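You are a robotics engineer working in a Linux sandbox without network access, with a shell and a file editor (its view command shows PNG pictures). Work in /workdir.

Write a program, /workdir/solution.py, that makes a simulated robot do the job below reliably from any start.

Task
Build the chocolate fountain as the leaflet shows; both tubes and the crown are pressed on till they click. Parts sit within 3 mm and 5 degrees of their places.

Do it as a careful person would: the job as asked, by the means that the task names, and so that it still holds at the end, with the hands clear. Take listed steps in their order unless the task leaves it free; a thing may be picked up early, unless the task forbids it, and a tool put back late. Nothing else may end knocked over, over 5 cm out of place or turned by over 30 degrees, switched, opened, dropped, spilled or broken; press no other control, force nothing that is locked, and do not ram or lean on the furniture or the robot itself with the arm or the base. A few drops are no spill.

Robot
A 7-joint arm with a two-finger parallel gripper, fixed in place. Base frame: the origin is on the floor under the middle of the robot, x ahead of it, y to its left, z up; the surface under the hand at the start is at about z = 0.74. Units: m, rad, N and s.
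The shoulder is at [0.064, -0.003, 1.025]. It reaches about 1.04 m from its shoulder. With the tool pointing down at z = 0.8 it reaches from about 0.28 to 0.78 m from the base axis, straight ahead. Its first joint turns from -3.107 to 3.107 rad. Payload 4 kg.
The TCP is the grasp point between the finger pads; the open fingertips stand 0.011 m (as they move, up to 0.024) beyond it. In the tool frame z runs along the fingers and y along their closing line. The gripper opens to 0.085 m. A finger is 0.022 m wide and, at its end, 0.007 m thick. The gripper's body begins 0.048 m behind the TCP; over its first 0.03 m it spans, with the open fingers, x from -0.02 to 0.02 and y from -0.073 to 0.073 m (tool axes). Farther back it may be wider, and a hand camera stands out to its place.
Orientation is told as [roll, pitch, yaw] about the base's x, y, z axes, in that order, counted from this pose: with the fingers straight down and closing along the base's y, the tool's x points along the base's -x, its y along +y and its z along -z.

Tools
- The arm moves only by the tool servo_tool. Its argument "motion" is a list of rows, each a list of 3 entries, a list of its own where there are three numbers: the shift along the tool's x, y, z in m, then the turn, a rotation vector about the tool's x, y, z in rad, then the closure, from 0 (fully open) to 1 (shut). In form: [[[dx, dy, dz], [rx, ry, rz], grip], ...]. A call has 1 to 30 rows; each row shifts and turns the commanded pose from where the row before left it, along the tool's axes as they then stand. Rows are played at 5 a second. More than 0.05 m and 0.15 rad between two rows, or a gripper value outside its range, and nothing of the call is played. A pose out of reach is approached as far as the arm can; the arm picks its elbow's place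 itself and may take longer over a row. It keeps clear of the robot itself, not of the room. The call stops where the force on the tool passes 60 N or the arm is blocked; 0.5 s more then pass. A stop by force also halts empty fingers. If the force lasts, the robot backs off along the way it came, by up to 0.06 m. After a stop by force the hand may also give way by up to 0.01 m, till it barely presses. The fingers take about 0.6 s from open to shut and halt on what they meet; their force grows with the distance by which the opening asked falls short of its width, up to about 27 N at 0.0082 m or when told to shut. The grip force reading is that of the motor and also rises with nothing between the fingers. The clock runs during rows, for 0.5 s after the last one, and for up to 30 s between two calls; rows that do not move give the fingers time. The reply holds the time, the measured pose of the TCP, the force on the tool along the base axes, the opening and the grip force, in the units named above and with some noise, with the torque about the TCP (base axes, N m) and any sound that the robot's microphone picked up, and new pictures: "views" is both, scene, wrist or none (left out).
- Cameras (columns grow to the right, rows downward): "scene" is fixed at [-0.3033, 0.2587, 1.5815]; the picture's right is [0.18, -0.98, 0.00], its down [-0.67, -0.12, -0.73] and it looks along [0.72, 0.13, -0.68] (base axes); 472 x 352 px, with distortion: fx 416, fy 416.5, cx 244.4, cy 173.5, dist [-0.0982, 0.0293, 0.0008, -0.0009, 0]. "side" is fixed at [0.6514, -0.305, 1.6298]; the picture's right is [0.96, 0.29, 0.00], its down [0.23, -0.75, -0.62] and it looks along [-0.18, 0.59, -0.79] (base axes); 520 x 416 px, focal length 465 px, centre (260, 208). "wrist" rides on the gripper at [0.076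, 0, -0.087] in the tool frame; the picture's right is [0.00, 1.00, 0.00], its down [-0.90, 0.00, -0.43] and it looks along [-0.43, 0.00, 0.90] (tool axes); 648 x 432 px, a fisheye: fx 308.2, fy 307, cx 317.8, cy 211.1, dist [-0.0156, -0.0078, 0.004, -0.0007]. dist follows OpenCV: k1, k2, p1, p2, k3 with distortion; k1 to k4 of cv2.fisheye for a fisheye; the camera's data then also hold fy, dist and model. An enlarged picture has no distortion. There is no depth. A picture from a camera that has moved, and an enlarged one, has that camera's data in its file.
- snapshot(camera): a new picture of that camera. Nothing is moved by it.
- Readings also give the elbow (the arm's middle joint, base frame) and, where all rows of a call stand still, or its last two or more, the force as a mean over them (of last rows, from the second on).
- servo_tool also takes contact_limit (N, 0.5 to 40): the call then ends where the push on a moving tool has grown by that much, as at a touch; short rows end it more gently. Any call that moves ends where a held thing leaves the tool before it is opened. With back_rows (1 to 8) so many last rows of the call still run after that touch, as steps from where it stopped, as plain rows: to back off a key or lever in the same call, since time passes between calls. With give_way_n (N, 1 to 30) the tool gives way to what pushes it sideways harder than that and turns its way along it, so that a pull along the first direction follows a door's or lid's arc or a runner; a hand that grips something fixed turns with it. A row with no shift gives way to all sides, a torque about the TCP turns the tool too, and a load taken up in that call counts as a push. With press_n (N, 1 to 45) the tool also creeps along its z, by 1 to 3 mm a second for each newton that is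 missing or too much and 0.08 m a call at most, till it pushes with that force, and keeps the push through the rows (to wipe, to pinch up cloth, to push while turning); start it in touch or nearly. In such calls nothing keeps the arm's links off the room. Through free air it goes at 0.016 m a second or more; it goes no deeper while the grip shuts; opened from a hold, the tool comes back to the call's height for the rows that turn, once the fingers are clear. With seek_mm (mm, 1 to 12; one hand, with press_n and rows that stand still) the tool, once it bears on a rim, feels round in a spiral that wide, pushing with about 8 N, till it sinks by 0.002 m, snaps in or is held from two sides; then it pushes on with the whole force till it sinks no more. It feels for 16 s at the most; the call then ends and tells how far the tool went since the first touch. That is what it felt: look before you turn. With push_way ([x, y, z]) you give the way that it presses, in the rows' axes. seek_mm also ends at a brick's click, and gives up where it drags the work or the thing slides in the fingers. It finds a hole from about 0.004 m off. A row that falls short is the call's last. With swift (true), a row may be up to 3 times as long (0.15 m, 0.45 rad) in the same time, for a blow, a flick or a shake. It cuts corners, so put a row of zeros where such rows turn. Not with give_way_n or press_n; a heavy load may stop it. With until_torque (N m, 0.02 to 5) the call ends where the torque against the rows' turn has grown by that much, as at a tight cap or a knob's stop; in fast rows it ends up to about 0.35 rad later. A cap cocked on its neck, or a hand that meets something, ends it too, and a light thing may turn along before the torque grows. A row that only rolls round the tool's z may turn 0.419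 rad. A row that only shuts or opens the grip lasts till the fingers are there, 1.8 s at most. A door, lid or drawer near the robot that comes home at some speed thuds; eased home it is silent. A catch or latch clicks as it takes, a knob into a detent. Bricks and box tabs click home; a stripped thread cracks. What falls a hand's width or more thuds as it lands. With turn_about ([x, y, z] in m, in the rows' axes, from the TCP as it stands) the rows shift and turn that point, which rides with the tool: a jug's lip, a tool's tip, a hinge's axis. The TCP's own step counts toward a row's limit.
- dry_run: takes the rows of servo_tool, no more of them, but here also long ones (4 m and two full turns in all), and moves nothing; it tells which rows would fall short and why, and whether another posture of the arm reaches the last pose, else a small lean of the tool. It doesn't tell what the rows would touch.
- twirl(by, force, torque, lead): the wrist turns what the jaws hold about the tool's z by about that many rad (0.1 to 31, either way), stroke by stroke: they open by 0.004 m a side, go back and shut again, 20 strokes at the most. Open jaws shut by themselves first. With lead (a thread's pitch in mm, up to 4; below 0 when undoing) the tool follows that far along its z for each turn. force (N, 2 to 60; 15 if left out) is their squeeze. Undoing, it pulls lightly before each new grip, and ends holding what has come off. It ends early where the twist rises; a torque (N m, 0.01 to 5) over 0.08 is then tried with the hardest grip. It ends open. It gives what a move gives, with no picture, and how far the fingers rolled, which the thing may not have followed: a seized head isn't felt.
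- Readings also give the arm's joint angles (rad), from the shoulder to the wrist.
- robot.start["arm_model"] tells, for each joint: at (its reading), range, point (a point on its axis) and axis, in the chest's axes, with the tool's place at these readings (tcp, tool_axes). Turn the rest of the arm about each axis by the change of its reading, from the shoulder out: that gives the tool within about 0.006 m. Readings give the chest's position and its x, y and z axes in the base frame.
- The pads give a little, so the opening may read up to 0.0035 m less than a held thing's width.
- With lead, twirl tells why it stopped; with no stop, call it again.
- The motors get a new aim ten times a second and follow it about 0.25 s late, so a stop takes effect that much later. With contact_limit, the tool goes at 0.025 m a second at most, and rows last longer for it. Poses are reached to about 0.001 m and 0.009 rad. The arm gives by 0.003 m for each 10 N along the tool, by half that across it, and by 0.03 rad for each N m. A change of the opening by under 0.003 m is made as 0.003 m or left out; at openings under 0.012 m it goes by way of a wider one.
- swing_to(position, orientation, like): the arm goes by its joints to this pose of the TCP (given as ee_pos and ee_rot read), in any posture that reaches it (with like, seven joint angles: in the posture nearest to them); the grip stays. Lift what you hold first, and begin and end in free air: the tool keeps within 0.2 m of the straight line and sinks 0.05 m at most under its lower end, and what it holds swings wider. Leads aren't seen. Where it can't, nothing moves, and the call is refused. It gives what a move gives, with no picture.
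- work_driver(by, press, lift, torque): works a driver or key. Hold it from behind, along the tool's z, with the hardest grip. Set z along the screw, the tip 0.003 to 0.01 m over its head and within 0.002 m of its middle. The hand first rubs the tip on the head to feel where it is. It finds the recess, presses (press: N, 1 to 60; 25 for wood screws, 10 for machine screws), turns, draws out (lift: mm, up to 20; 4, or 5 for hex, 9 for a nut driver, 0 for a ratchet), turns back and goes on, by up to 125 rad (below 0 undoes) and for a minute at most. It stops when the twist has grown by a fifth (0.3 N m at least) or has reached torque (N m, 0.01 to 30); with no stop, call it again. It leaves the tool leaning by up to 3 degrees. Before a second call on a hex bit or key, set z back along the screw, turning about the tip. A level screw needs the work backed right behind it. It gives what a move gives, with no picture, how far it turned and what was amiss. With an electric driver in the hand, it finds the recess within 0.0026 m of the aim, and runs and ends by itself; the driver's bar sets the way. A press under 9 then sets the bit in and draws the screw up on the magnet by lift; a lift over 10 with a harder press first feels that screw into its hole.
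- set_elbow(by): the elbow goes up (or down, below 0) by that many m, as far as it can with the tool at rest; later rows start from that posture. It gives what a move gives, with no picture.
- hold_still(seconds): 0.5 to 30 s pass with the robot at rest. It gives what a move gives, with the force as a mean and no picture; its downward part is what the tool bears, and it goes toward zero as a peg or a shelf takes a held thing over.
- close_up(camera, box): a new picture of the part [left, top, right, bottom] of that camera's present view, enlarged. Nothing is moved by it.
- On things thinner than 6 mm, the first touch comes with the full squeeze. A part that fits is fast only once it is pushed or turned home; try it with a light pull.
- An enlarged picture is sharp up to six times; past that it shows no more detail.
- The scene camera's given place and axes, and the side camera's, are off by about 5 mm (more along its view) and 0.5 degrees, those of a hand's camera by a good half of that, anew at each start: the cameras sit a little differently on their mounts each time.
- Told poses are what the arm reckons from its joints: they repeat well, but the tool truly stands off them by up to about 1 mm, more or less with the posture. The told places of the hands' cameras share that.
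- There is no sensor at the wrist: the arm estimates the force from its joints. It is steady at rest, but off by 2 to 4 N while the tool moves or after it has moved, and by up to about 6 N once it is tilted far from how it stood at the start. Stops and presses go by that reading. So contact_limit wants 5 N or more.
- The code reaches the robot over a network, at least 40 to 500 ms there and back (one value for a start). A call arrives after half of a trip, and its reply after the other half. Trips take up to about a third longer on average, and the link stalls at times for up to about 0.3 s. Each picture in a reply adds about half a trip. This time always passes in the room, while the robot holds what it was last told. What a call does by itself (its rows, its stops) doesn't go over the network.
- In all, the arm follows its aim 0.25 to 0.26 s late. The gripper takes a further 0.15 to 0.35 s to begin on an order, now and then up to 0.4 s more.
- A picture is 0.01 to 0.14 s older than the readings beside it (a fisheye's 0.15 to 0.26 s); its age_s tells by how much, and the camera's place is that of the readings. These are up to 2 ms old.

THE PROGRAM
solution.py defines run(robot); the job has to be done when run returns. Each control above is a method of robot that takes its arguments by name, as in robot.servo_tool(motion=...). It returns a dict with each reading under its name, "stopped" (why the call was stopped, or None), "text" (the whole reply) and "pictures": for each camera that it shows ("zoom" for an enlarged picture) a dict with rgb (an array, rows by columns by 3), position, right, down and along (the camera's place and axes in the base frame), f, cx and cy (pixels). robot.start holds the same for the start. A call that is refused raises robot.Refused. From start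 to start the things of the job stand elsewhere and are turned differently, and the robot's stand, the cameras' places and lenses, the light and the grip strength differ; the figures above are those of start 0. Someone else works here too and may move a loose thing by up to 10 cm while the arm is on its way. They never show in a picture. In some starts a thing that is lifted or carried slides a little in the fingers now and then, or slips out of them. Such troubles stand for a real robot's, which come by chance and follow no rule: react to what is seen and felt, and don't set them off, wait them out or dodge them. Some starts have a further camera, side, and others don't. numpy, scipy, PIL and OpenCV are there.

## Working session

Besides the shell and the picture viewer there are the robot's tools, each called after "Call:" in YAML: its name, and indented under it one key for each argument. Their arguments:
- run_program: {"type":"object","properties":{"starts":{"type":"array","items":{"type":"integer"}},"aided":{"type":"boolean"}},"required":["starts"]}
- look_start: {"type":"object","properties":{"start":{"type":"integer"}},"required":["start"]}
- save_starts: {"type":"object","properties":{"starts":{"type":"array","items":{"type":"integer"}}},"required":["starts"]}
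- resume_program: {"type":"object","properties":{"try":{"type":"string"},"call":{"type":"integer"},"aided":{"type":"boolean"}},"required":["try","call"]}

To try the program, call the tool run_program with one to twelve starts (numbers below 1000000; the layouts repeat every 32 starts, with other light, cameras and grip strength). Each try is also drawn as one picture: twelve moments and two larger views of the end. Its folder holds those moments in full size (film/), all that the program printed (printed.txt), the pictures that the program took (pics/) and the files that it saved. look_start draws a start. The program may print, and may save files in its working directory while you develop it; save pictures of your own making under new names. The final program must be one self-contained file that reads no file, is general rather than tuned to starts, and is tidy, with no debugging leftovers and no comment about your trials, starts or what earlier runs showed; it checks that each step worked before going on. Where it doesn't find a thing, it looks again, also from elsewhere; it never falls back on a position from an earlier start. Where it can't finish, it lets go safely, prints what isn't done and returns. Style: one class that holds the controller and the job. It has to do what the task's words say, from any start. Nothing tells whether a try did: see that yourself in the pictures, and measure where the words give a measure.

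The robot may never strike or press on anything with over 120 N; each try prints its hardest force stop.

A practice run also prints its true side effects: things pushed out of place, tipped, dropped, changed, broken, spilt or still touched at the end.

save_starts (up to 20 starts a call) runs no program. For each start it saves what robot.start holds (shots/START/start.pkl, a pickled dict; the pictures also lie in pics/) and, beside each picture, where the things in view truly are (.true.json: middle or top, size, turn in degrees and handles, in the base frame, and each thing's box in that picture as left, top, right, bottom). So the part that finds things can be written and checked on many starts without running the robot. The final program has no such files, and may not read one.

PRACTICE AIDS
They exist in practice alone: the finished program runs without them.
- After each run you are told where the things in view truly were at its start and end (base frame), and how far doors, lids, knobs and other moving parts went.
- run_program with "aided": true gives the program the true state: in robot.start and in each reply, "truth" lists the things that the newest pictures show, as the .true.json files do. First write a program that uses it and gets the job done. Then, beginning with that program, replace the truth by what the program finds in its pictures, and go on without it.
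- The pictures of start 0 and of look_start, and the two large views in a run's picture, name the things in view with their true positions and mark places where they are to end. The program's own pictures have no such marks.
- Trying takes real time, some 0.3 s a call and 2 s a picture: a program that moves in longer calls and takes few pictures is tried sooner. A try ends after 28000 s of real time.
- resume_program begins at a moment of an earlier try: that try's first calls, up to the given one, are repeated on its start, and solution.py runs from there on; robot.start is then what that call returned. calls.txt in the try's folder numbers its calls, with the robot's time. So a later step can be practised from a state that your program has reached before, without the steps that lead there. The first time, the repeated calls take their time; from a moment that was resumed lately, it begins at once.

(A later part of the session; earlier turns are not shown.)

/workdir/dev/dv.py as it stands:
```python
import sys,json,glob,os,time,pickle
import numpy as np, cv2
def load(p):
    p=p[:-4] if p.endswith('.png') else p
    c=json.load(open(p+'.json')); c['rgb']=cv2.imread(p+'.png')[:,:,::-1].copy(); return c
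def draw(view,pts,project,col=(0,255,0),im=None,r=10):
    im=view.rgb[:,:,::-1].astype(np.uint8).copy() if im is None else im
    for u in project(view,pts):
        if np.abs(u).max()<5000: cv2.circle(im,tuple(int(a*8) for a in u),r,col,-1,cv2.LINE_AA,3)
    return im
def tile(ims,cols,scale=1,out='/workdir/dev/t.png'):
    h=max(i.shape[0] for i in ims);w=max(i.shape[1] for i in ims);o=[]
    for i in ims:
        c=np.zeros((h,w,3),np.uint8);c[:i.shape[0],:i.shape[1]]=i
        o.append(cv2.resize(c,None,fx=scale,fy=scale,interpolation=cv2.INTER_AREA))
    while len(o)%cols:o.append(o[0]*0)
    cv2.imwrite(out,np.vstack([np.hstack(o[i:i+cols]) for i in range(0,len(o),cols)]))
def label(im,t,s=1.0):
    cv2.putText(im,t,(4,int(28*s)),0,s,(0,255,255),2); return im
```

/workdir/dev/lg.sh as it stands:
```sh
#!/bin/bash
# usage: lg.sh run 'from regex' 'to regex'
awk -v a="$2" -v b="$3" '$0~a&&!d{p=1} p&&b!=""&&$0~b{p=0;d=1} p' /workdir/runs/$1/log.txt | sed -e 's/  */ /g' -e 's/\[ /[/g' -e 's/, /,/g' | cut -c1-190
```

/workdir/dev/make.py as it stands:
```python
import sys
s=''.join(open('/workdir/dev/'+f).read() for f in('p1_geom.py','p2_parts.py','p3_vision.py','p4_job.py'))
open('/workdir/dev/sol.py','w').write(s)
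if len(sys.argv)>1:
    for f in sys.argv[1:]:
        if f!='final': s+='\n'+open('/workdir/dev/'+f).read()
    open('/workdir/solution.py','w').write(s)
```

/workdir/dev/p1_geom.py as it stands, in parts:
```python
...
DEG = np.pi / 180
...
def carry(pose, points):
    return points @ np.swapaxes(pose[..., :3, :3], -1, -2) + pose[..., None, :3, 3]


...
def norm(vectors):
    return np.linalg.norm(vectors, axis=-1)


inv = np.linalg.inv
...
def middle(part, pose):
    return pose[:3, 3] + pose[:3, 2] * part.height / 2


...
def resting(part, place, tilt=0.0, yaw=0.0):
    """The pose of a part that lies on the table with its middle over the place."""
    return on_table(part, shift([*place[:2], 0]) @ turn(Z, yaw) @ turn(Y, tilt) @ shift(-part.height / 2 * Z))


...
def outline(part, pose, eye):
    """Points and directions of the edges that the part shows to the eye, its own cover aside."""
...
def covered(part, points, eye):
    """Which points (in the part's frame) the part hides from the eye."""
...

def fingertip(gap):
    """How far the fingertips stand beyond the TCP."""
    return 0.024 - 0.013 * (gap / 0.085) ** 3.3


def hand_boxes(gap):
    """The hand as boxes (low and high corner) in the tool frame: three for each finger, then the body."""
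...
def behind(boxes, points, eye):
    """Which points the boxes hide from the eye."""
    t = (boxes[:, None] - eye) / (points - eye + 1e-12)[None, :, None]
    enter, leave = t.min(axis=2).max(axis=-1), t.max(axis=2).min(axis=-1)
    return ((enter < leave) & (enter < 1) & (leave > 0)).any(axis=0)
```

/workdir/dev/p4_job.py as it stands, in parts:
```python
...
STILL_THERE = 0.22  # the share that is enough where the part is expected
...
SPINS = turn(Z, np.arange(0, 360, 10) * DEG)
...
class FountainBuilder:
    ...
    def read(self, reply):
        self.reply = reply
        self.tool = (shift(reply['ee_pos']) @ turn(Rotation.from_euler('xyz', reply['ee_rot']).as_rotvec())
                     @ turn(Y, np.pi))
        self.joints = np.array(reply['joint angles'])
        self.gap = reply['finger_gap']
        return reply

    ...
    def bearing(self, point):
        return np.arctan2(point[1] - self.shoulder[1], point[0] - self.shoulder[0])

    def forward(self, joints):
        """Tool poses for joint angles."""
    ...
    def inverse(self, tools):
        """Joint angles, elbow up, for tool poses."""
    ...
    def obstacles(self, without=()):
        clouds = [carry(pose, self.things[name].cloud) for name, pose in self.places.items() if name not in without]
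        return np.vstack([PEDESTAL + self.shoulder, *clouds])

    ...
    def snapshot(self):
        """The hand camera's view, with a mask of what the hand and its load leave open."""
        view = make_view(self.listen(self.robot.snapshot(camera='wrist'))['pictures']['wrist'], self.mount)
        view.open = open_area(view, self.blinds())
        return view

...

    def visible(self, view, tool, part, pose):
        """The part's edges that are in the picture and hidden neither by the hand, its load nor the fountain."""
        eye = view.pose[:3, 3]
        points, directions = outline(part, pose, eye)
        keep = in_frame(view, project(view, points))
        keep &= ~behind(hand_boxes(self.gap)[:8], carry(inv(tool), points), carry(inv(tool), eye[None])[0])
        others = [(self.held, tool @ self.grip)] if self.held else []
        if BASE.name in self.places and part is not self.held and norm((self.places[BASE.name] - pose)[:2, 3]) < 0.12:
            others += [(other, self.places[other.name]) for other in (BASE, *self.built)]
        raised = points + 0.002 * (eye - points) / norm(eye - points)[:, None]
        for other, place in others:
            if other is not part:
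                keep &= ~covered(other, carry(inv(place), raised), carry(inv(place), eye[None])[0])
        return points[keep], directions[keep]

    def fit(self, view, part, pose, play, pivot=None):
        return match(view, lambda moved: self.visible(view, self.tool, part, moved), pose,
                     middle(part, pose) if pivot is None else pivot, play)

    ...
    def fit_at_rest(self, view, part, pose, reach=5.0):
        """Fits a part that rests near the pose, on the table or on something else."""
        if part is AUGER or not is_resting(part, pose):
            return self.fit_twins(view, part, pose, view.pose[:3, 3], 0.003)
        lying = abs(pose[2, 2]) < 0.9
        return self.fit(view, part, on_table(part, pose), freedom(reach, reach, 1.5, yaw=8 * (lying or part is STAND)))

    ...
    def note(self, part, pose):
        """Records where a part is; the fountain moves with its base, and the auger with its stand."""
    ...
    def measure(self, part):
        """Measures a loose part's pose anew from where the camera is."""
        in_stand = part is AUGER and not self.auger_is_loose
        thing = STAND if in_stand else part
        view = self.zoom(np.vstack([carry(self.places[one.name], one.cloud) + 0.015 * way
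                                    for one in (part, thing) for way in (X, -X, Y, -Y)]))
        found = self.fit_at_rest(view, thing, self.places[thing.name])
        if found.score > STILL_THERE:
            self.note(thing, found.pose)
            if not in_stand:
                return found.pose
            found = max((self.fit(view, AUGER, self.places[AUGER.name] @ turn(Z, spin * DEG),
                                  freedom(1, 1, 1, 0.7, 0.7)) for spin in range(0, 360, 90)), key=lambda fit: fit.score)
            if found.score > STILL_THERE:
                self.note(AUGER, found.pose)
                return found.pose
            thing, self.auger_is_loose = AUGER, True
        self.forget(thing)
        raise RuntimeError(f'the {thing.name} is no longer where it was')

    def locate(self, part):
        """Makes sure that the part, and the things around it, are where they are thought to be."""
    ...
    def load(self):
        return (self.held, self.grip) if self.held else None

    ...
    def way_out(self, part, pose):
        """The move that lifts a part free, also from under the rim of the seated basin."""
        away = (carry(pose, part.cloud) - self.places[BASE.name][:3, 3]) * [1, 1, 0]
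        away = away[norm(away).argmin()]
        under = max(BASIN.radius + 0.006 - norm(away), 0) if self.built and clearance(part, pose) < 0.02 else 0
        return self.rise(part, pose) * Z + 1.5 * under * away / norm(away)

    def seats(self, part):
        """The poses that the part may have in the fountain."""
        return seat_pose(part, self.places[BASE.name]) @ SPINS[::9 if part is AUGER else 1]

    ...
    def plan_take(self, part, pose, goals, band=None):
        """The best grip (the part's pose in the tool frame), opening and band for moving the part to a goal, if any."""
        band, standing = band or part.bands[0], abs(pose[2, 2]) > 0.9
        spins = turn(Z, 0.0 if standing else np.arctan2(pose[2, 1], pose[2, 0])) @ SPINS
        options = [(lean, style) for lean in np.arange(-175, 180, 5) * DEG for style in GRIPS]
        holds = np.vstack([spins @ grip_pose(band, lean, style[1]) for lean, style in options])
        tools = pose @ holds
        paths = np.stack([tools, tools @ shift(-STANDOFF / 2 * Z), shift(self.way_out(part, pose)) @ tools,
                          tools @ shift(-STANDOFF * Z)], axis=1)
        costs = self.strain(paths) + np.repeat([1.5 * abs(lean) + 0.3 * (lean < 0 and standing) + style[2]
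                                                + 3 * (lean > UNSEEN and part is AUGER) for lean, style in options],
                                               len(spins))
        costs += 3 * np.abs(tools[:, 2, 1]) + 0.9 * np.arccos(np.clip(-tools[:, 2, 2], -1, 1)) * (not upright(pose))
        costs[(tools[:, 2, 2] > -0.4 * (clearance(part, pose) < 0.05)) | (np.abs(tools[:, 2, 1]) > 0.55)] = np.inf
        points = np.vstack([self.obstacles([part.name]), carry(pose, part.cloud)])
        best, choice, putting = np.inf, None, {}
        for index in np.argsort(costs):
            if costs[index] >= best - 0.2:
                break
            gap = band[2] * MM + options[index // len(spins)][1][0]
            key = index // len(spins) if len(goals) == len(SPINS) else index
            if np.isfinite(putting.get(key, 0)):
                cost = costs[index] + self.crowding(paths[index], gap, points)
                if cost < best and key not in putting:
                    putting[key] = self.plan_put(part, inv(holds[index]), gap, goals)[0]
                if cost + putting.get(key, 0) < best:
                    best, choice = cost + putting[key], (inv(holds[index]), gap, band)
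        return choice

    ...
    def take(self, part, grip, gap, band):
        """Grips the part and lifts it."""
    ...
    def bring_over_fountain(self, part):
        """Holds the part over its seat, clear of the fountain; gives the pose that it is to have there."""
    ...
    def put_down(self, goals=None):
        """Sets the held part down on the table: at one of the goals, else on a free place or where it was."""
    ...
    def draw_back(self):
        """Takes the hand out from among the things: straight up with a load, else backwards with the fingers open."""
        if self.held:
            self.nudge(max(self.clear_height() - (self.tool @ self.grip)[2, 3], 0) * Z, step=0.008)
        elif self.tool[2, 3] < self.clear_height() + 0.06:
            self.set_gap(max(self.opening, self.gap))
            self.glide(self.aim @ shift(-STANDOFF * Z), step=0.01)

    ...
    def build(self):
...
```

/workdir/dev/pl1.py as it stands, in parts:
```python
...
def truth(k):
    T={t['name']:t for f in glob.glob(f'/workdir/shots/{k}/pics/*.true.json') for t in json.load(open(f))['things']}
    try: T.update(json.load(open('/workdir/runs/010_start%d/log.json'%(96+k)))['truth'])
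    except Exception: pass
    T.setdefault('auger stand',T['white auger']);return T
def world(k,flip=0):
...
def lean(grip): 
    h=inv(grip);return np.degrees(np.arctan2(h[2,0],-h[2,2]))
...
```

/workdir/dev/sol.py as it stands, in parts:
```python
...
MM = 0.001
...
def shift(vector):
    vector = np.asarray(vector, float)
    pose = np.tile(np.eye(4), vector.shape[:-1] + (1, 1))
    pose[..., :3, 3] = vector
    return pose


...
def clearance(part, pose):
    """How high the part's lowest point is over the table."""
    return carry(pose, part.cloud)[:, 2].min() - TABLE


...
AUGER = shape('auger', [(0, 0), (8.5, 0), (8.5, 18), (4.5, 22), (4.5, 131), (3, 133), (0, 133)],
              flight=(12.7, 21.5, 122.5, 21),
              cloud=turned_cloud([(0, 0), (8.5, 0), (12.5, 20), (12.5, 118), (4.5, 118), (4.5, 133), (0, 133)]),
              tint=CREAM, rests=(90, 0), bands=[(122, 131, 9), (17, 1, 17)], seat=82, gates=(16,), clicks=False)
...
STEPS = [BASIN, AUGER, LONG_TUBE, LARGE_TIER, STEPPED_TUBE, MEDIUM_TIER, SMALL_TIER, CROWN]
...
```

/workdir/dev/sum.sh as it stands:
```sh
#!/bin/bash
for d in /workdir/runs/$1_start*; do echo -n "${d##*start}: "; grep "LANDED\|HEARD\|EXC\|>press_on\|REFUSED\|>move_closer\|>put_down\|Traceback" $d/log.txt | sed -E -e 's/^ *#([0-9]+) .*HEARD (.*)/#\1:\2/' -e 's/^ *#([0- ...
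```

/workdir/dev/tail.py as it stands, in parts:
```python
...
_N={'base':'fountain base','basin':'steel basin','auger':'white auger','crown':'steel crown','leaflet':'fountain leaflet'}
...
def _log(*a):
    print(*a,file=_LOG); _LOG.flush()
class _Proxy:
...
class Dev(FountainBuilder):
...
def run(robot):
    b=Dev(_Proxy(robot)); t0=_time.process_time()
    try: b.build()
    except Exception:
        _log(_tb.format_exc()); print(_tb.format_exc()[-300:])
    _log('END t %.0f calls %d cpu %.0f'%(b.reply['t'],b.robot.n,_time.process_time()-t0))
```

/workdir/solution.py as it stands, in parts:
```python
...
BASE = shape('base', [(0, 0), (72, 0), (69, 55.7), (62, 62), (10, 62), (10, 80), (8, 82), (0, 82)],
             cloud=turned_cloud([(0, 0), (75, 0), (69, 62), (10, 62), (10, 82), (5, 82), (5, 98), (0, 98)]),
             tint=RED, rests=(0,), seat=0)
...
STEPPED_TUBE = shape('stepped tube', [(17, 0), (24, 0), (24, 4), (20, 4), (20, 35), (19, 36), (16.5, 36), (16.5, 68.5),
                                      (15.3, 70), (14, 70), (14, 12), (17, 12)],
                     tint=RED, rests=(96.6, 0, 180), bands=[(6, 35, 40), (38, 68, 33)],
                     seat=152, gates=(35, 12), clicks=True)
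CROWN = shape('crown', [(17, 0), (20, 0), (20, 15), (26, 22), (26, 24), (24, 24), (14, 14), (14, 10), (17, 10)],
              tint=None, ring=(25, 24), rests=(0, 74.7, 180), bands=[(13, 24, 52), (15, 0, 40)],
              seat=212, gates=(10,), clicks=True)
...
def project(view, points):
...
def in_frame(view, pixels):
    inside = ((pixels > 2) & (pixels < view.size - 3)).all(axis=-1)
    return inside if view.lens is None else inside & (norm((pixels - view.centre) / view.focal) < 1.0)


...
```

View /workdir/dev/t.png

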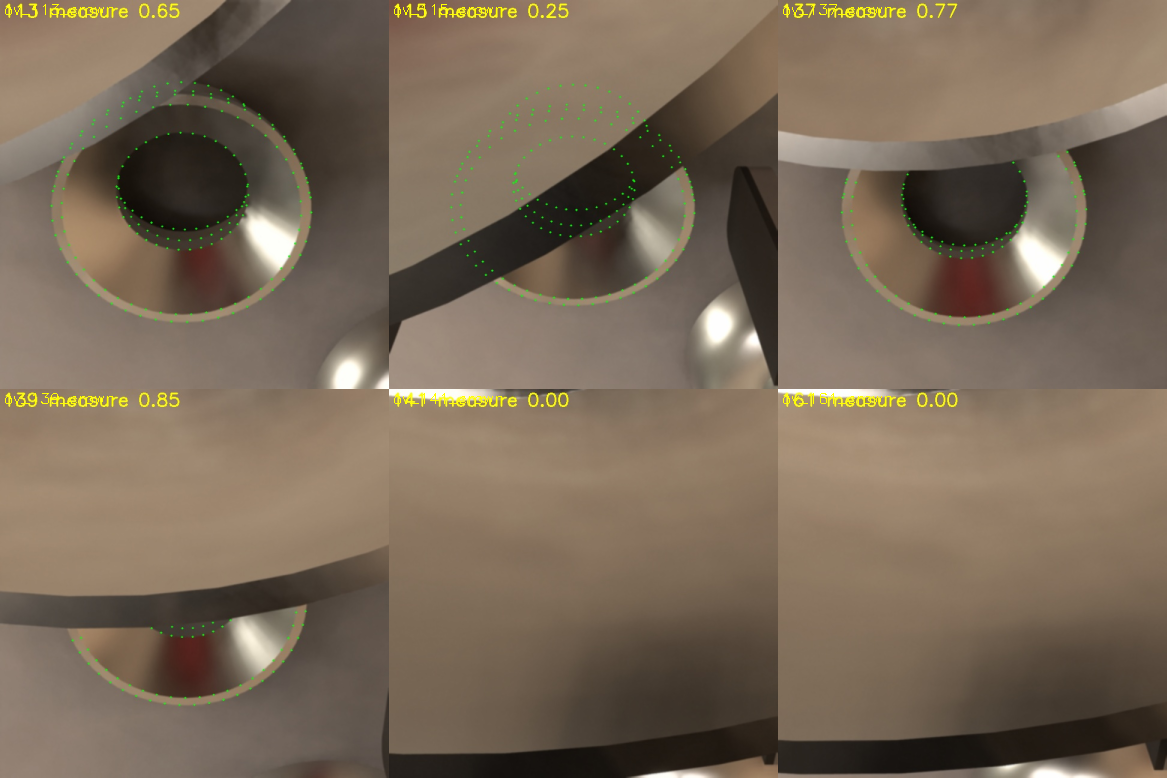

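```bash
cd /workdir/dev && for f in p1_geom p2_parts p3_vision p4_job; do cp $f.py ${f%%_*}_v6.py; done && python - <<'E'
import re
p='p1_geom.py'; s=open(p).read()
s=s.replace('''def fingertip(gap):''','''def screened(covers, points, eye):
    """Which points any of the covers (each a part and its pose) hides from the eye."""
    return np.any([covered(part, carry(inv(pose), points), carry(inv(pose), eye[None])[0]) for part, pose in covers],
                  axis=0)


def fingertip(gap):''')
open(p,'w').write(s)
p='p4_job.py'; s=open(p).read()
old=s[s.index('    def visible(self, view'):s.index('    def fit(self, view')]
new='''    def covers(self, part, pose):
        """The parts of the fountain, with their poses, that stand close enough to hide a part at the pose."""
        close = BASE.name in self.places and norm((self.places[BASE.name] - pose)[:2, 3]) < 0.16
        return [(other, self.places[other.name]) for other in (BASE, *self.built) if close and other is not part]

    def visible(self, view, tool, part, pose):
        """The part's edges that are in the picture and hidden neither by the hand, its load nor the fountain."""
        eye = view.pose[:3, 3]
        points, directions = outline(part, pose, eye)
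        keep = in_frame(view, project(view, points))
        keep &= ~behind(hand_boxes(self.gap)[:8], carry(inv(tool), points), carry(inv(tool), eye[None])[0])
        if part is not self.held:
            covers = self.covers(part, pose) + ([(self.held, tool @ self.grip)] if self.held else [])
            keep &= ~screened(covers, points + 0.002 * (eye - points) / norm(eye - points)[:, None], eye)
        return points[keep], directions[keep]

'''
s=s.replace(old,new)
old='''        found = self.fit_at_rest(view, thing, self.places[thing.name])
        if found.score > STILL_THERE:
            self.note(thing, found.pose)
            if not in_stand:'''
new='''        found = self.fit_at_rest(view, thing, self.places[thing.name])
        if found.count < 40 and not in_stand:
            return self.places[part.name]
        if found.score > STILL_THERE:
            self.note(thing, found.pose)
            if not in_stand:'''
assert old in s; s=s.replace(old,new)
s=s.replace('''"""Measures a loose part's pose anew from where the camera is."""''','''"""Measures a loose part's pose anew from where the camera is, unless it is hidden from there."""''')
old='''        costs[(tools[:, 2, 2] > -0.4'''
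new='''        costs += screened(self.covers(part, pose), (tools @ self.camera)[:, :3, 3], middle(part, pose))
        costs[(tools[:, 2, 2] > -0.4'''
assert old in s; s=s.replace(old,new)
open(p,'w').write(s)
E
cat > flip2.py <<'E'

# ---- DEV turn parts upside down on purpose
class Flipper(Dev):
    WHICH=[CROWN]
    def shift_part(s,part,tilt,band):
        s.locate(part); pose=s.places[part.name]
        pts=s.obstacles([part.name])
        for spot in s.vacated:
            if norm(pts[:,:2]-spot[:2]).min()<0.06: continue
            for yaw in ((0,30,-30,60,-60,90,-90,180,150,210,120,240) if tilt%180 else (0,)):
                goals=resting(part,spot,tilt*DEG,s.bearing(spot)+yaw*DEG)@SPINS
                plan=s.plan_take(part,pose,goals,band)
                if plan and (tilt==180 or s.plan_take(part,goals[0],resting(part,spot,np.pi)@SPINS,part.bands[1])):
                    s.take(part,*plan); s.put_down(goals)
                    s.robot.snapshot(camera='scene'); t=s.robot.truth.get(_N.get(part.name,part.name)); _log('    LANDED',t and (t['centre'],t['tilt']))
                    return
        _log('    LANDED no plan')
    def add(s,part):
        if part is STEPPED_TUBE and not getattr(s,'flipped',0):
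            s.flipped=1
            for p in s.WHICH:
                try:
                    if p is CROWN: s.shift_part(p,74.7,p.bands[0])
                    s.shift_part(p,180,p.bands[1])
                except RuntimeError as e:
                    _log('   flip',e); s.draw_back()
        Dev.add(s,part)
def run(robot):
    b=Flipper(_Proxy(robot)); t0=_time.process_time()
    try: b.build()
    except Exception:
        _log(_tb.format_exc()); print(_tb.format_exc()[-300:])
    _log('END t %.0f calls %d cpu %.0f'%(b.reply['t'],b.robot.n,_time.process_time()-t0))
Flipper.WHICH=[STEPPED_TUBE,CROWN]
E
cd /workdir && python dev/make.py tail.py flip2.py && python -c "import ast;ast.parse(open('solution.py').read())"
```

```text
(no output)
```

Call:
run_program:
  starts: [275,300,317,322]
  aided: true

```text
start 275: the program ran to its end; ended at 597 s after 346 calls; force stops 0; side effects: none; picture: runs/036_start275/film.png
truly, at the start (base frame, m): fountain base middle [0.557, 0.452, 0.789], turned 29.0 degrees; steel basin middle [0.383, 0.567, 0.754], turned -53.0 degrees; white auger middle [0.229, 0.641, 0.814], turned -51.0 degrees; large tier middle [0.748, 0.37, 0.757], turned -38.0 degrees; medium tier middle [0.887, 0.269, 0.756], turned 100.0 degrees; small tier middle [0.528, 0.228, 0.754], turned 136.0 degrees; long tube middle [0.665, 0.248, 0.76], turned 13.0 degrees; stepped tube middle [0.747, 0.142, 0.76], turned 9.0 degrees; steel crown middle [0.463, 0.305, 0.752], turned 135.0 degrees; auger stand middle [0.229, 0.641, 0.752], turned -51.0 degrees
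truly, at the end (base frame, m): fountain base middle [0.557, 0.452, 0.789], turned 29.0 degrees; steel basin middle [0.558, 0.452, 0.816], turned -72.0 degrees; white auger middle [0.557, 0.452, 0.888], turned -65.0 degrees; large tier middle [0.36, 0.567, 0.757], turned 43.0 degrees; medium tier middle [0.887, 0.269, 0.756], turned 100.0 degrees; small tier middle [0.528, 0.228, 0.754], turned 136.0 degrees; long tube middle [0.558, 0.452, 0.855], turned -68.0 degrees; stepped tube middle [0.747, 0.142, 0.76], turned 9.0 degrees; steel crown middle [0.463, 0.305, 0.752], turned 135.0 degrees; auger stand middle [0.229, 0.641, 0.752], turned -51.0 degrees
Mishap: the large tier slipped out of the fingers.
Mishap: the large tier cannot be reached.
Mishap: the large tier cannot be reached.
Mishap: the large tier cannot be reached.
Mishap: the large tier cannot be reached.
Mishap: the large tier cannot be reached.
Mishap: the large tier cannot be reached.
Mishap: the large tier cannot be reached.
Mishap: the large tier cannot be reached.
Mishap: the large tier cannot be reached.
Mishap: the large tier cannot be reached.
Mishap: the large tier cannot be reached.
Not done: the large tier is not in place, the stepped tube is not in place, the medium tier is not in place, the small tier is not in place, the crown is not in place.

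start 300: the program ran to its end; ended at 575 s after 357 calls; force stops 0; side effects: none; picture: runs/036_start300/film.png
truly, at the start (base frame, m): fountain base middle [0.433, 0.398, 0.789], turned -48.0 degrees; steel basin middle [0.275, 0.523, 0.754], turned 29.0 degrees; white auger middle [0.196, 0.698, 0.814], turned -27.0 degrees; large tier middle [0.569, 0.294, 0.757], turned -52.0 degrees; medium tier middle [0.762, 0.269, 0.756], turned 43.0 degrees; small tier middle [0.524, 0.106, 0.754], turned 44.0 degrees; long tube middle [0.741, 0.059, 0.76], turned -64.0 degrees; stepped tube middle [0.621, 0.165, 0.76], turned -7.0 degrees; steel crown middle [0.458, 0.219, 0.752], turned -42.0 degrees
truly, at the end (base frame, m): fountain base middle [0.433, 0.398, 0.789], turned -48.0 degrees; steel basin middle [0.434, 0.399, 0.816], turned 8.0 degrees; white auger middle [0.434, 0.399, 0.888], turned -48.0 degrees; large tier middle [0.434, 0.399, 0.859], turned -41.0 degrees; medium tier middle [0.762, 0.269, 0.756], turned 43.0 degrees; small tier middle [0.524, 0.106, 0.754], turned 44.0 degrees; long tube middle [0.434, 0.399, 0.855], turned -59.0 degrees; stepped tube middle [0.442, 0.495, 0.76], turned -97.0 degrees; steel crown middle [0.276, 0.523, 0.752], turned 163.0 degrees; fountain leaflet middle [0.459, 0.737, 0.873], turned -48.0 degrees
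Mishap: the stepped tube cannot be reached.
Mishap: the stepped tube cannot be reached.
Mishap: the stepped tube cannot be reached.
Mishap: the stepped tube cannot be reached.
Mishap: the stepped tube cannot be reached.
Mishap: the stepped tube cannot be reached.
Mishap: the stepped tube cannot be reached.
Mishap: the stepped tube cannot be reached.
Mishap: the stepped tube cannot be reached.
Mishap: the stepped tube cannot be reached.
Mishap: the stepped tube cannot be reached.
Mishap: the stepped tube cannot be reached.
Not done: the stepped tube is not in place, the medium tier is not in place, the small tier is not in place, the crown is not in place.

start 317: the program ran to its end; ended at 851 s after 499 calls; force stops 0; side effects: none; picture: runs/036_start317/film.png
truly, at the start (base frame, m): fountain base middle [0.455, 0.372, 0.789], turned -45.0 degrees; steel basin middle [0.304, 0.501, 0.754], turned -50.0 degrees; white auger middle [0.157, 0.597, 0.814], turned -45.0 degrees; large tier middle [0.658, 0.311, 0.757], turned 141.0 degrees; medium tier middle [0.847, 0.254, 0.756], turned 14.0 degrees; small tier middle [0.567, 0.127, 0.754], turned -129.0 degrees; long tube middle [0.344, 0.278, 0.76], turned 102.0 degrees; stepped tube middle [0.744, 0.027, 0.76], turned -145.0 degrees; steel crown middle [0.46, 0.168, 0.752], turned 46.0 degrees; auger stand middle [0.157, 0.597, 0.752], turned -45.0 degrees
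truly, at the end (base frame, m): fountain base middle [0.455, 0.372, 0.789], turned -45.0 degrees; steel basin middle [0.456, 0.372, 0.816], turned -66.0 degrees; white auger middle [0.456, 0.372, 0.888], turned -46.0 degrees; large tier middle [0.455, 0.372, 0.859], turned 11.0 degrees; medium tier middle [0.456, 0.372, 0.895], turned 50.0 degrees; small tier middle [0.456, 0.373, 0.928], turned -93.0 degrees; long tube middle [0.456, 0.372, 0.855], turned -49.0 degrees; stepped tube middle [0.456, 0.372, 0.927], turned 156.0 degrees; steel crown middle [0.456, 0.372, 0.964], turned 40.0 degrees
Mishap: the large tier slipped out of the fingers.
Mishap: the medium tier slipped out of the fingers.
Mishap: the medium tier is no longer where it was.
The fountain is built.

start 322: the program ran to its end; ended at 1077 s after 627 calls; force stops 0; side effects: none; picture: runs/036_start322/film.png
truly, at the start (base frame, m): fountain base middle [0.423, 0.503, 0.789], turned -137.0 degrees; steel basin middle [0.186, 0.596, 0.754], turned -51.0 degrees; white auger middle [0.074, 0.744, 0.814], turned -50.0 degrees; large tier middle [0.555, 0.375, 0.757], turned 72.0 degrees; medium tier middle [0.707, 0.259, 0.756], turned -166.0 degrees; small tier middle [0.432, 0.198, 0.754], turned 33.0 degrees; long tube middle [0.247, 0.415, 0.76], turned 0.0 degrees; stepped tube middle [0.34, 0.335, 0.76], turned 79.0 degrees; steel crown middle [0.121, 0.419, 0.752], turned -134.0 degrees; auger stand middle [0.074, 0.744, 0.752], turned -50.0 degrees
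truly, at the end (base frame, m): fountain base middle [0.423, 0.503, 0.789], turned -137.0 degrees; steel basin middle [0.423, 0.504, 0.816], turned -83.0 degrees; white auger middle [0.423, 0.504, 0.888], turned -47.0 degrees; large tier middle [0.423, 0.504, 0.859], turned 77.0 degrees; medium tier middle [0.424, 0.504, 0.895], turned 6.0 degrees; small tier middle [0.423, 0.504, 0.928], turned 56.0 degrees; long tube middle [0.423, 0.504, 0.855], turned 163.0 degrees; stepped tube middle [0.423, 0.504, 0.927], turned 158.0 degrees; steel crown middle [0.423, 0.504, 0.964], turned -156.0 degrees
Mishap: the auger slipped out of the fingers.
The fountain is built.
```

```bash
cd /workdir && dev/sum.sh 036 | cut -c1-900; dev/lg.sh 036_start275 '>take large tier' '' | grep -v "fit\[locate\]" | head -70
```

```text
275: #182:snap #205:thud [look_past_load: the large tier slipped out of the fingers] #248:REF move_closer large tier [move_closer: the large tier cannot be reached] move_closer large tier [move_closer: the large tier cannot be reached] move_closer large tier [move_closer: the large tier cannot be reached] move_closer large tier [move_closer: the large tier cannot be reached] move_closer large tier [move_closer: the large tier cannot be reached] move_closer large tier [move_closer: the large tier cannot be reached] move_closer large tier [move_closer: the large tier cannot be reached] move_closer large tier [move_closer: the large tier cannot be reached] move_closer large tier [move_closer: the large tier cannot be reached] move_closer large tier [move_closer: the large tier cannot be reached] move_closer large tier [move_closer: the large tier cannot be reached] 
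300: #170:snap put_down  [put_down: there is no place to put the stepped tube down] put_down      LANDED ([0.266, 0.526, 0.762], 75) put_down      LANDED ([0.276, 0.523, 0.752], 180) move_closer stepped tube [move_closer: the stepped tube cannot be reached] move_closer stepped tube [move_closer: the stepped tube cannot be reached] move_closer stepped tube [move_closer: the stepped tube cannot be reached] move_closer stepped tube [move_closer: the stepped tube cannot be reached] move_closer stepped tube [move_closer: the stepped tube cannot be reached] move_closer stepped tube [move_closer: the stepped tube cannot be reached] move_closer stepped tube [move_closer: the stepped tube cannot be reached] move_closer stepped tube [move_closer: the stepped tube cannot be reached] move_closer stepped tube [move_closer: the stepped tube cannot be reached] move_closer stepped tube [move_closer: the
317: #174:snap [take: the large tier slipped out of the fingers]     LANDED no plan put_down      LANDED ([0.303, 0.502, 0.762], 75)     LANDED no plan #327:snap [take: the medium tier slipped out of the fingers] [measure: the medium tier is no longer where it was] #493:snap, pop #494:snap 
322: [look_past_load: the auger slipped out of the fingers] move_closer auger put_down  #251:snap put_down      LANDED ([0.186, 0.596, 0.775], 180) #330:REF put_down      LANDED ([0.55, 0.381, 0.762], 75) put_down  #376:REF [put_down: the crown slipped out of the fingers] move_closer stepped tube #396:REF put_down  #472:snap move_closer crown put_down  #622:snap 
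>>take large tier
 #190 290.5 swing [0.2 0.96 0. 1.18 -0.87 0.8 1.59] dq0.01 -> p[725.4,306.5,856.9] f[-0.9,0.9,1.7] gap 48.6 gf 0 
 #192 293.6 servo 4x d[0. 0. 0.] r0.0 -> p[725.6,306.5,857.1] f[-0.9,1.1,1.8] gap 56.7 gf 0 
>>>measure large tier
 fit[measure] zoom large tier score 0.79 n 200 at [748.6 368.7 757.3] moved [-0. -1. 0.3] tilt 0.0 az 0 yaw 0.0 ERR [0.6 -1.3 0.3] tilt 0 yaw -38.0 (#193)
 #194 297.0 servo cont=8 10x d[-0.7 0.3 49.3] r0.0 -> p[735.9,335.4,818.8] f[-0.1,0.4,1.2] gap 56.7 gf 0 
>>>measure large tier
 fit[measure] zoom large tier score 0.73 n 184 at [748.5 368.7 757.2] moved [-0.1 0.1 0.2] tilt 0.0 az 0 yaw 0.0 ERR [0.5 -1.3 0.2] tilt 0 yaw -38.0 (#195)
 #196 300.0 servo cont=8 9x d[-0. -0.1 40.1] r0.0 -> p[745.4,360.2,788.0] f[-1.7,0.2,0.6] gap 56.7 gf 0 
 #197 300.9 servo 1x d[-0.1 0. -0.4] r0.0 -> p[745.4,360.0,787.9] f[-1.6,0.2,0.7] gap 56.7 gf 0 
>>>measure large tier
 fit[measure] zoom large tier score 0.69 n 156 at [748.2 368.5 756.9] moved [-0.3 -0.2 -0.1] tilt 0.0 az 0 yaw 0.0 ERR [0.2 -1.5 -0.1] tilt 0 yaw -38.0 (#198)
 #199 303.3 servo 4x d[0. 0. 0.] r0.0 -> p[745.0,359.2,788.3] f[-1.8,0.8,0.9] gap 38.8 gf 32 
 #200 305.5 servo 7x d[38.6 0. -46. ] r0.0 -> p[744.6,359.4,848.0] f[1.0,0.6,-1.0] gap 38.8 gf 32 
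>>>check_grip 
 grip change [1. 1.5 0.6] [-0.1 -0. -0.1]
 fit[check_grip] zoom large tier score 0.65 n 150 at [749.6 369.3 816.8] moved [1.7 0.6 0.2] tilt 0.3 az 159 yaw -0.1 ERR [0.6 -1.7 -0.2] tilt 0 yaw -37.0 (#201)
>>seat large tier
>>>find base
>>>look_past_load 
 #202 307.9 swing [0.29 0.8 0.05 1.02 -0.86 0.82 1.47] dq0.01 -> p[763.6,363.8,1034.8] f[0.7,-0.4,-1.1] gap 38.8 gf 33 
 #203 313.6 swing [0.73 0.56 0.02 1.08 -0.07 1.09 -0.11] dq0.01 -> p[548.4,446.5,1078.7] f[-0.3,-0.8,-0.7] gap 38.8 gf 32 
 #204 319.1 swing [1.17 0.31 0. 1.14 0.71 1.36 -1.69] dq0.01 -> p[451.3,414.6,1246.2] f[-0.3,-0.5,-0.2] gap 28.0 gf 0 
 #205 319.9 swing [1.17 0.67 0. 1.14 0.71 1.36 -1.69] dq0.36 -> p[451.3,414.3,1245.4] f[0.1,0.0,0.1] gap 0.0 gf 26 STOP ing le HEARD thud
 TEXT moment: [-0.16,-0.02,-0.36] | heard: thud | stopped: the held thing left the tool; the commanded pose is now the measured one
 EXC in look_past_load RuntimeError('the large tier slipped out of the fingers')
>draw_back 
>add large tier
>>locate large tier
>>>find base large tier
>>>>survey 
 #207 322.7 servo 4x d[0. 0. 0.] r0.0 -> p[451.4,414.3,1245.4] f[0.0,0.1,0.1] gap 0.0 gf 26 
 #208 328.5 swing [0.81 0.13 0. 1.51 -0. 1.11 0. ] dq0.08 -> p[393.7,351.6,1132.0] f[0.1,1.7,-0.1] gap 0.0 gf 26 
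>>>>>search 
 fit[search] wide leaflet score 0.71 n 58 at [472.3 835.9 872.6] moved [13.3 12.3 0.1] tilt 0.0 az 0 yaw 39.3 ERR [3.3 -0.1 -0.4] tilt 0 yaw -51.0 (#184)
 fit[search] zoom small tier score 0.32 n 187 at [361.3 558.9 753.9] moved [-0.8 0.5 -0.1] tilt 0.0 az 0 yaw 0.0 ERR [-166.7 330.9 -0.1] tilt 0 yaw 136.0 (#211)
 #212 332.5 swing [0.85 0.25 0. 1.36 -0. 1.14 0. ] dq0.02 -> p[412.8,402.2,1131.0] f[0.4,-1.2,0.9] gap 0.0 gf 26 
>>>>>search 
 fit[search] wide leaflet score 0.65 n 65 at [472.5 834.6 872.6] moved [7.6 13.1 0.1] tilt 0.0 az 0 yaw 39.3 ERR [3.5 -1.4 -0.4] tilt 0 yaw -51.0 (#184)
 fit[search] zoom small tier score 0.33 n 187 at [362. 560.2 753.9] moved [-0.5 -0.9 -0.1] tilt 0.0 az 0 yaw 0.0 ERR [-166. 332.2 -0.1] tilt 0 yaw 136.0 (#215)
 #216 337.4 swing [0.33 0.08 0. 1.57 -0. 1.11 0. ] dq0.03 -> p[500.3,149.1,1132.2] f[-0.7,0.4,0.1] gap 0.0 gf 26 
>>>>>search 
 fit[search] wide large tier score 0.32 n 200 at [367.3 551.4 756.8] moved [0.8 -1.3 -0.2] tilt 0.0 az 0 yaw 0.0 ERR [7.3 -15.6 -0.2] tilt 180 yaw 43.0 (#219)
 fit[search] zoom crown score 0.35 n 223 at [362.9 557.6 751.9] moved [-3.6 4.9 -0.1] tilt 180.0 az 0 yaw 180.0 ERR [-100.1 252.6 -0.1] tilt 0 yaw 135.0 (#219)
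 #220 342.6 swing [0.91 0.12 0.01 1.69 -0. 0.95 0.01] dq0.10 -> p[356.6,368.8,1080.9] f[0.4,-0.3,0.4] gap 0.0 gf 26 
 #221 345.0 swing [1.46 0.16 0. 1.8 -0. 0.79 0. ] dq0.05 -> p[111.2,471.2,1031.6] f[-0.2,0.6,1.4] gap 0.0 gf 26 
>>>>>search 
 fit[search] wide small tier score 0.28 n 180 at [351.2 563.2 753.7] moved [2.3 1.7 -0.3] tilt 0.0 az 0 yaw 0.0 ERR [-176.8 335.2 -0.3] tilt 0 yaw 136.0 (#223)
 #224 349.9 swing [0.85 -0.02 -0. 1.59 -0. 1.4 0. ] dq0.20 -> p[296.4,268.8,1142.4] f[1.0,1.0,-0.5] gap 0.0 gf 26 
>>>>>search 
 fit[search] wide leaflet score 0.22 n 81 at [311.7 505.3 872.5] moved [-0.9 -12.1 0. ] tilt 0.0 az 0 yaw 45.0 ERR [-157.3 -330.7 -0.5] tilt 0 yaw -51.0 (#184)
 #227 354.6 swing [0.47 0.35 0. 1.34 -0. 0.86 0. ] dq0.01 -> p[621.4,282.6,1126.4] f[-0.3,-0.5,0.3] gap 0.0 gf 26 
>>>>>search 
 fit[search] wide crown score 0.47 n 204 at [360.4 571.1 751.5] moved [11.8 -13.9 -0.5] tilt 0.0 az 0 yaw 0.0 ERR [-102.6 266.1 -0.5] tilt 0 yaw 135.0 (#231)
 fit[search] zoom large tier score 0.31 n 191 at [370.5 553.7 756.9] moved [-0.4 -2.5 -0.1] tilt 0.0 az 0 yaw 0.0 ERR [10.5 -13.3 -0.1] tilt 180 yaw 43.0 (#231)
 fit[search] zoom crown score 0.18 n 206 at [350.6 575. 751.9] moved [2.1 -10. -0.1] tilt 0.0 az 0 yaw 0.0 ERR [-112.4 270. -0.1] tilt 0 yaw 135.0 (#231)
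 #232 360.1 swing [0.94 0.19 0. 1.44 -0. 1.13 0.01] dq0.06 -> p[359.6,408.8,1133.3] f[-0.7,-0.2,1.3] gap 0.0 gf 26 
 #233 362.4 swing [1.41 0.02 0. 1.54 -0. 1.4 0. ] dq0.10 -> p[120.2,372.9,1141.9] f[-0.9,0.2,1.2] gap 0.0 gf 26 
>>>>>search 
 fit[search] wide small tier score 0.28 n 187 at [351.2 560.7 753.9] moved [0.4 0.3 -0.1] tilt 0.0 az 0 yaw 0.0 ERR [-176.8 332.7 -0.1] tilt 0 yaw 136.0 (#236)
 fit[search] zoom small tier score 0.33 n 187 at [352.7 560.7 753.2] moved [1.9 0.3 -0.8] tilt 0.0 az 0 yaw 0.0 ERR [-175.3 332.7 -0.8] tilt 0 yaw 136.0 (#236)
 #237 367.7 swing [0.8 0.02 -0.05 1.54 0. 1.4 0. ] dq0.20 -> p[310.8,284.1,1141.6] f[-0.8,-0.1,0.5] gap 0.0 gf 26 
 #238 370.4 swing [0.29 0.02 0. 1.54 -0. 1.4 0. ] dq0.40 -> p[422.5,108.4,1141.9] f[-0.7,1.3,-0.9] gap 0.0 gf 26 
>>>>>search 
 fit[search] wide crown score 0.28 n 224 at [364.5 558.3 752.2] moved [-1.7 7.7 0.2] tilt 180.0 az 0 yaw 180.0 ERR [-98.5 253.3 0.2] tilt 0 yaw 135.0 (#241)
 fit[search] zoom small tier score 0.32 n 171 at [362.9 553.6 753.9] moved [-3.3 3. -0.1] tilt 0.0 az 0 yaw 0.0 ERR [-165.1 325.6 -0.1] tilt 0 yaw 136.0 (#241)
 #242 375.3 swing [0.94 0.36 0.2 1.09 -0.01 1.41 0.01] dq0.04 -> p[450.7,380.3,1160.8] f[-0.6,-0.8,1.0] gap 0.0 gf 26 
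 #243 378.2 swing [1.2 0.71 0. 0.63 -0. 1.42 0. ] dq0.01 -> p[311.6,647.2,1131.4] f[-0.7,0.4,0.6] gap 0.0 gf 26 
>>>>>search 
 fit[search] wide crown score 0.42 n 243 at [358.9 566.7 752. ] moved [-0.1 -9.9 0. ] tilt 180.0 az 0 yaw 180.0 ERR [-104.1 261.7 0. ] tilt 0 yaw 135.0 (#246)
```

View /workdir/runs/036_start275/film.png

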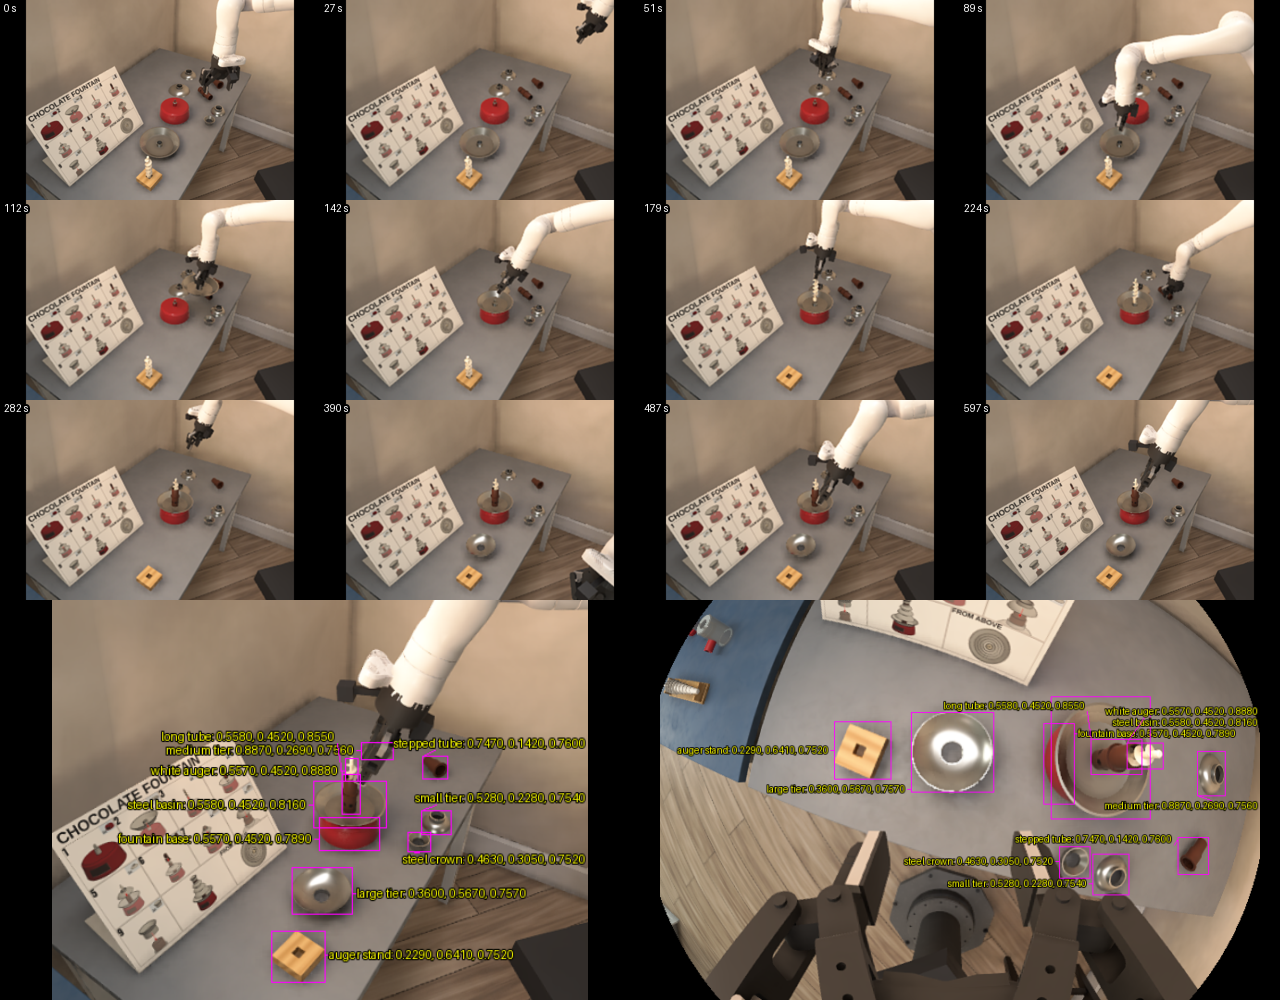

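```bash
cd /workdir && grep -n "move_closer\|LANDED\|plan lean\|EXC\|confirm then\|fit\[search\] zoom crown\|fit\[search\] zoom stepped" runs/036_start322/log.txt | tail -32 | cut -c1-170; cat dev/pl1.py; cat dev/off.py | head -40
```

```text
127:    plan lean 15 gap 25 cpu 0.0
157:    EXC in look_past_load RuntimeError('the auger slipped out of the fingers')
168:    confirm then  0.55 [340. 634. 749.] tilt 88.8 az -32 yaw -120.6 | 0.57 [339. 634. 755.] tilt 92.1 az -32 yaw -123.5 | 0.55 [340. 634. 749.] tilt 89.0 az -32 yaw -
171:    confirm then  0.16 [ 94. 715. 821.] tilt 31.4 az -52 yaw 97.6 | 0.17 [ 95. 719. 810.] tilt 30.8 az -51 yaw 61.3 | 0.16 [ 96. 718. 812.] tilt 32.7 az -50 yaw 110.7
174:    confirm then  0.15 [ 71. 750. 781.] tilt 126.7 az 121 yaw 113.6 TRUE ([0.338, 0.635, 0.753], 90, -122.0)
200:>>move_closer auger
203:    plan lean 90 gap 33 cpu 0.1
205:    plan lean -90 gap 33 cpu 0.8
207:    plan lean -90 gap 25 cpu 0.2
252:    plan lean -90 gap 16 cpu 0.2
333:    plan lean 50 gap 49 cpu 0.2
416:    plan lean 40 gap 56 cpu 1.7
477:    plan lean -125 gap 49 cpu 1.1
509:    LANDED ([0.186, 0.596, 0.775], 180)
524:    plan lean 65 gap 68 cpu 0.4
526:    plan lean -115 gap 47 cpu 1.2
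561:    LANDED ([0.55, 0.381, 0.762], 75)
575:    plan lean -115 gap 56 cpu 0.6
605:    EXC in put_down RuntimeError('the crown slipped out of the fingers')
619:    fit[search] zoom crown score 0.71 n 263 at [552.  392.1 752.1] moved [0.8 1.4 0.1] tilt 180.0 az 0 yaw 180.0 ERR [ 1.  -0.9  0.1] tilt 180 yaw -122.0 (#391)
630:>>move_closer stepped tube
632:    plan lean 125 gap 56 cpu 0.4
635:    plan lean -115 gap 47 cpu 1.6
637:    plan lean -80 gap 56 cpu 0.2
687:    plan lean -80 gap 56 cpu 0.1
771:    plan lean 45 gap 63 cpu 2.1
830:    plan lean 0 gap 56 cpu 0.1
883:>>move_closer crown
886:    plan lean -180 gap 56 cpu 0.1
894:    plan lean -120 gap 56 cpu 0.7
896:    plan lean -40 gap 68 cpu 0.1
941:    plan lean -40 gap 68 cpu 0.1
import sys; sys.path.insert(0,'/workdir/dev')
from dv import *
from sol import *
np.set_printoptions(suppress=True,linewidth=200)
N={'base':'fountain base','basin':'steel basin','auger':'white auger','crown':'steel crown','leaflet':'fountain leaflet'}
def truth(k):
    T={t['name']:t for f in glob.glob(f'/workdir/shots/{k}/pics/*.true.json') for t in json.load(open(f))['things']}
    try: T.update(json.load(open('/workdir/runs/010_start%d/log.json'%(96+k)))['truth'])
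    except Exception: pass
    T.setdefault('auger stand',T['white auger']);return T
def world(k,flip=0):
    b=FountainBuilder(SimpleNamespace(start=pickle.load(open(f'/workdir/shots/{k}/start.pkl','rb'))));T=truth(k)
    b.pin_yaw=T['fountain base']['yaw']*DEG
    for n,p in b.things.items():
        t=T.get(N.get(n,n))
        if t is None or p is AUGER: continue
        if p is LEAFLET: b.places[n]=shift([*t['centre'][:2],TABLE])@turn(Z,(t['yaw']+90)*DEG)
        else: b.note(p,resting(p,t['centre'],p.rests[0]*DEG if t['tilt']>45 else 0,(t['yaw']+180*flip*(t['tilt']>45))*DEG))
    return b
def lean(grip): 
    h=inv(grip);return np.degrees(np.arctan2(h[2,0],-h[2,2]))
if __name__=='__main__':
  for k in range(int(sys.argv[1]),int(sys.argv[2])):
   for flip in (0,1):
    b=world(k,flip);o=[]
    for part in STEPS:
        if flip==0 or 'tube' in part.name:
            t0=time.time();g=b.plan_take(part,b.places[part.name],b.seats(part))
            if g is None:o.append('%s NONE(%.1fs)'%(part.name[:4],time.time()-t0))
            else:
                g,gap,_=g;P=b.places[part.name];o.append('%s %3.0f%s%s'%(part.name[:2],lean(g),'n' if gap<part.bands[0][2]*MM+.01 else '',' roll%.0f'%np.degrees(np.arcsin((P@inv(g))[2,1])) if abs((P@inv(g))[2,1])>.05 else '')+('(%.0fs)'%(time.time()-t0) if time.time()-t0>4 else ''))
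        b.built.append(part);b.note(BASE,b.places['base']);b.auger_is_loose|=part is AUGER
    print(k if not flip else ' //',' | '.join(o),end='\n' if flip else '')
import sys,re; sys.path.insert(0,'/workdir/dev')
from dv import *
import sol
from sol import *
np.set_printoptions(suppress=True,linewidth=200,precision=1)
def B(run):
    k=int(run.split('start')[1])
    b=FountainBuilder(SimpleNamespace(start=pickle.load(open(f'/workdir/shots/{k}/start.pkl','rb'))))
    m=re.findall(r'mount \[(.*?)\] \[(.*?)\]',open(f'/workdir/runs/{run}/log.txt').read())[-1]
    b.mount=shift(np.array(m[0].split(),float)*MM)@turn(np.array(m[1].split(),float)*DEG); b.run=run; b.gap=0
    return b
def V(b,name,gap=None):
    p=load(f'/workdir/runs/{b.run}/pics/{name}')
    if gap is not None: b.gap=gap
    v=make_view(p,b.mount)
    if 'wrist' in name: b.tool=camera_pose(p)@inv(b.camera)
    else: b.tool=None
    if b.tool is not None: v.open=open_area(v,[carry(b.tool,c) for c in box_corners(hand_boxes(b.gap)[:7])])
    return v
def ang(p): return 'tilt %.1f az %.0f'%(np.degrees(np.arccos(np.clip(p[2,2],-1,1))),np.degrees(np.arctan2(p[1,2],p[0,2])))
```

```bash
cd /workdir/dev && python make.py && cat > pl10.py <<'E'
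from pl1 import *
import pl1
def setq(b,q): b.joints=q; b.tool=b.aim=b.forward(q)
def carry_stats(b,part,plan):
    grip,gap,band=plan; pose=b.places[part.name]
    tool=shift(b.way_out(part,pose))@pose@inv(grip)
    b.held,b.grip,b.band,b.origin,b.opening,b.gap=part,grip,band,b.places.pop(part.name),gap,band[2]*MM
    setq(b,b.inverse(tool)); R=SimpleNamespace(t=0,h=0,n=0,fall=0)
    def swing(target,joints):
        qs=np.linspace(b.joints,joints,12); R.h=max(R.h,max(clearance(part,t@grip) for t in b.forward(qs)))
        R.t+=1.2+(np.abs(joints-b.joints)/[.5,.5,.5,.5,.5,.5,.4]).max()*1.0; R.n+=1; setq(b,joints)
    def nudge(way,*a,**k): R.t+=2; setq(b,b.inverse(shift(way)@b.tool)); return True
    b.swing=swing; b.nudge=nudge; b.pause=lambda:None; b.check_fountain=lambda:True; b.check_grip=lambda:True; b.glide=lambda *a,**k:True; b.find=lambda *a:None
    b.bring_over_fountain(part); b.held=None
    return R
if __name__=='__main__':
  out=[]
  for k in range(int(sys.argv[1]),int(sys.argv[2])):
    b=world(k);o=[]
    for part in STEPS:
        plan=b.plan_take(part,b.places[part.name],b.seats(part))
        if plan is None: o.append((np.nan,)*3)
        else:
            R=carry_stats(b,part,plan); o.append((R.h*100,R.t,lean(plan[0])))
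        b.built.append(part);b.note(BASE,b.places['base']);b.auger_is_loose|=part is AUGER
    out.append(o)
  np.save('/tmp/carry_%s.npy'%sys.argv[1],out)
E
cat > pl10s.py <<'E'
import numpy as np
np.set_printoptions(suppress=True,linewidth=200,precision=1)
a=np.concatenate([np.load('/tmp/carry_%d.npy'%k) for k in (0,16)])
for i,n in enumerate(('height','time','lean')):
    v=np.abs(a[...,i]); print(n,'mean',np.nanmean(v,0),'max',np.nanmax(v,0))
print('none',np.isnan(a[...,0]).sum(0))
E
ls ../shots | wc -l; (python pl10.py 0 16 & python pl10.py 16 32; wait) && python pl10s.py
```

```text
55
height mean [16.4 18.9 28.9 34.5 28.6 32.  34.7 34.8] max [19.9 21.8 34.1 43.9 37.6 54.3 41.4 42.8]
time mean [ 5.3  3.9 11.6 12.1 11.   9.8  6.5  7.2] max [ 7.3  5.5 15.8 20.7 17.  23.2 12.  14.5]
lean mean [ 0.5  4.7 66.7 40.  74.1 44.2  3.7  3.1] max [ 10.  20.  90.  40. 100.  45.  30.  10.]
none [0 0 0 0 0 0 0 0]
```

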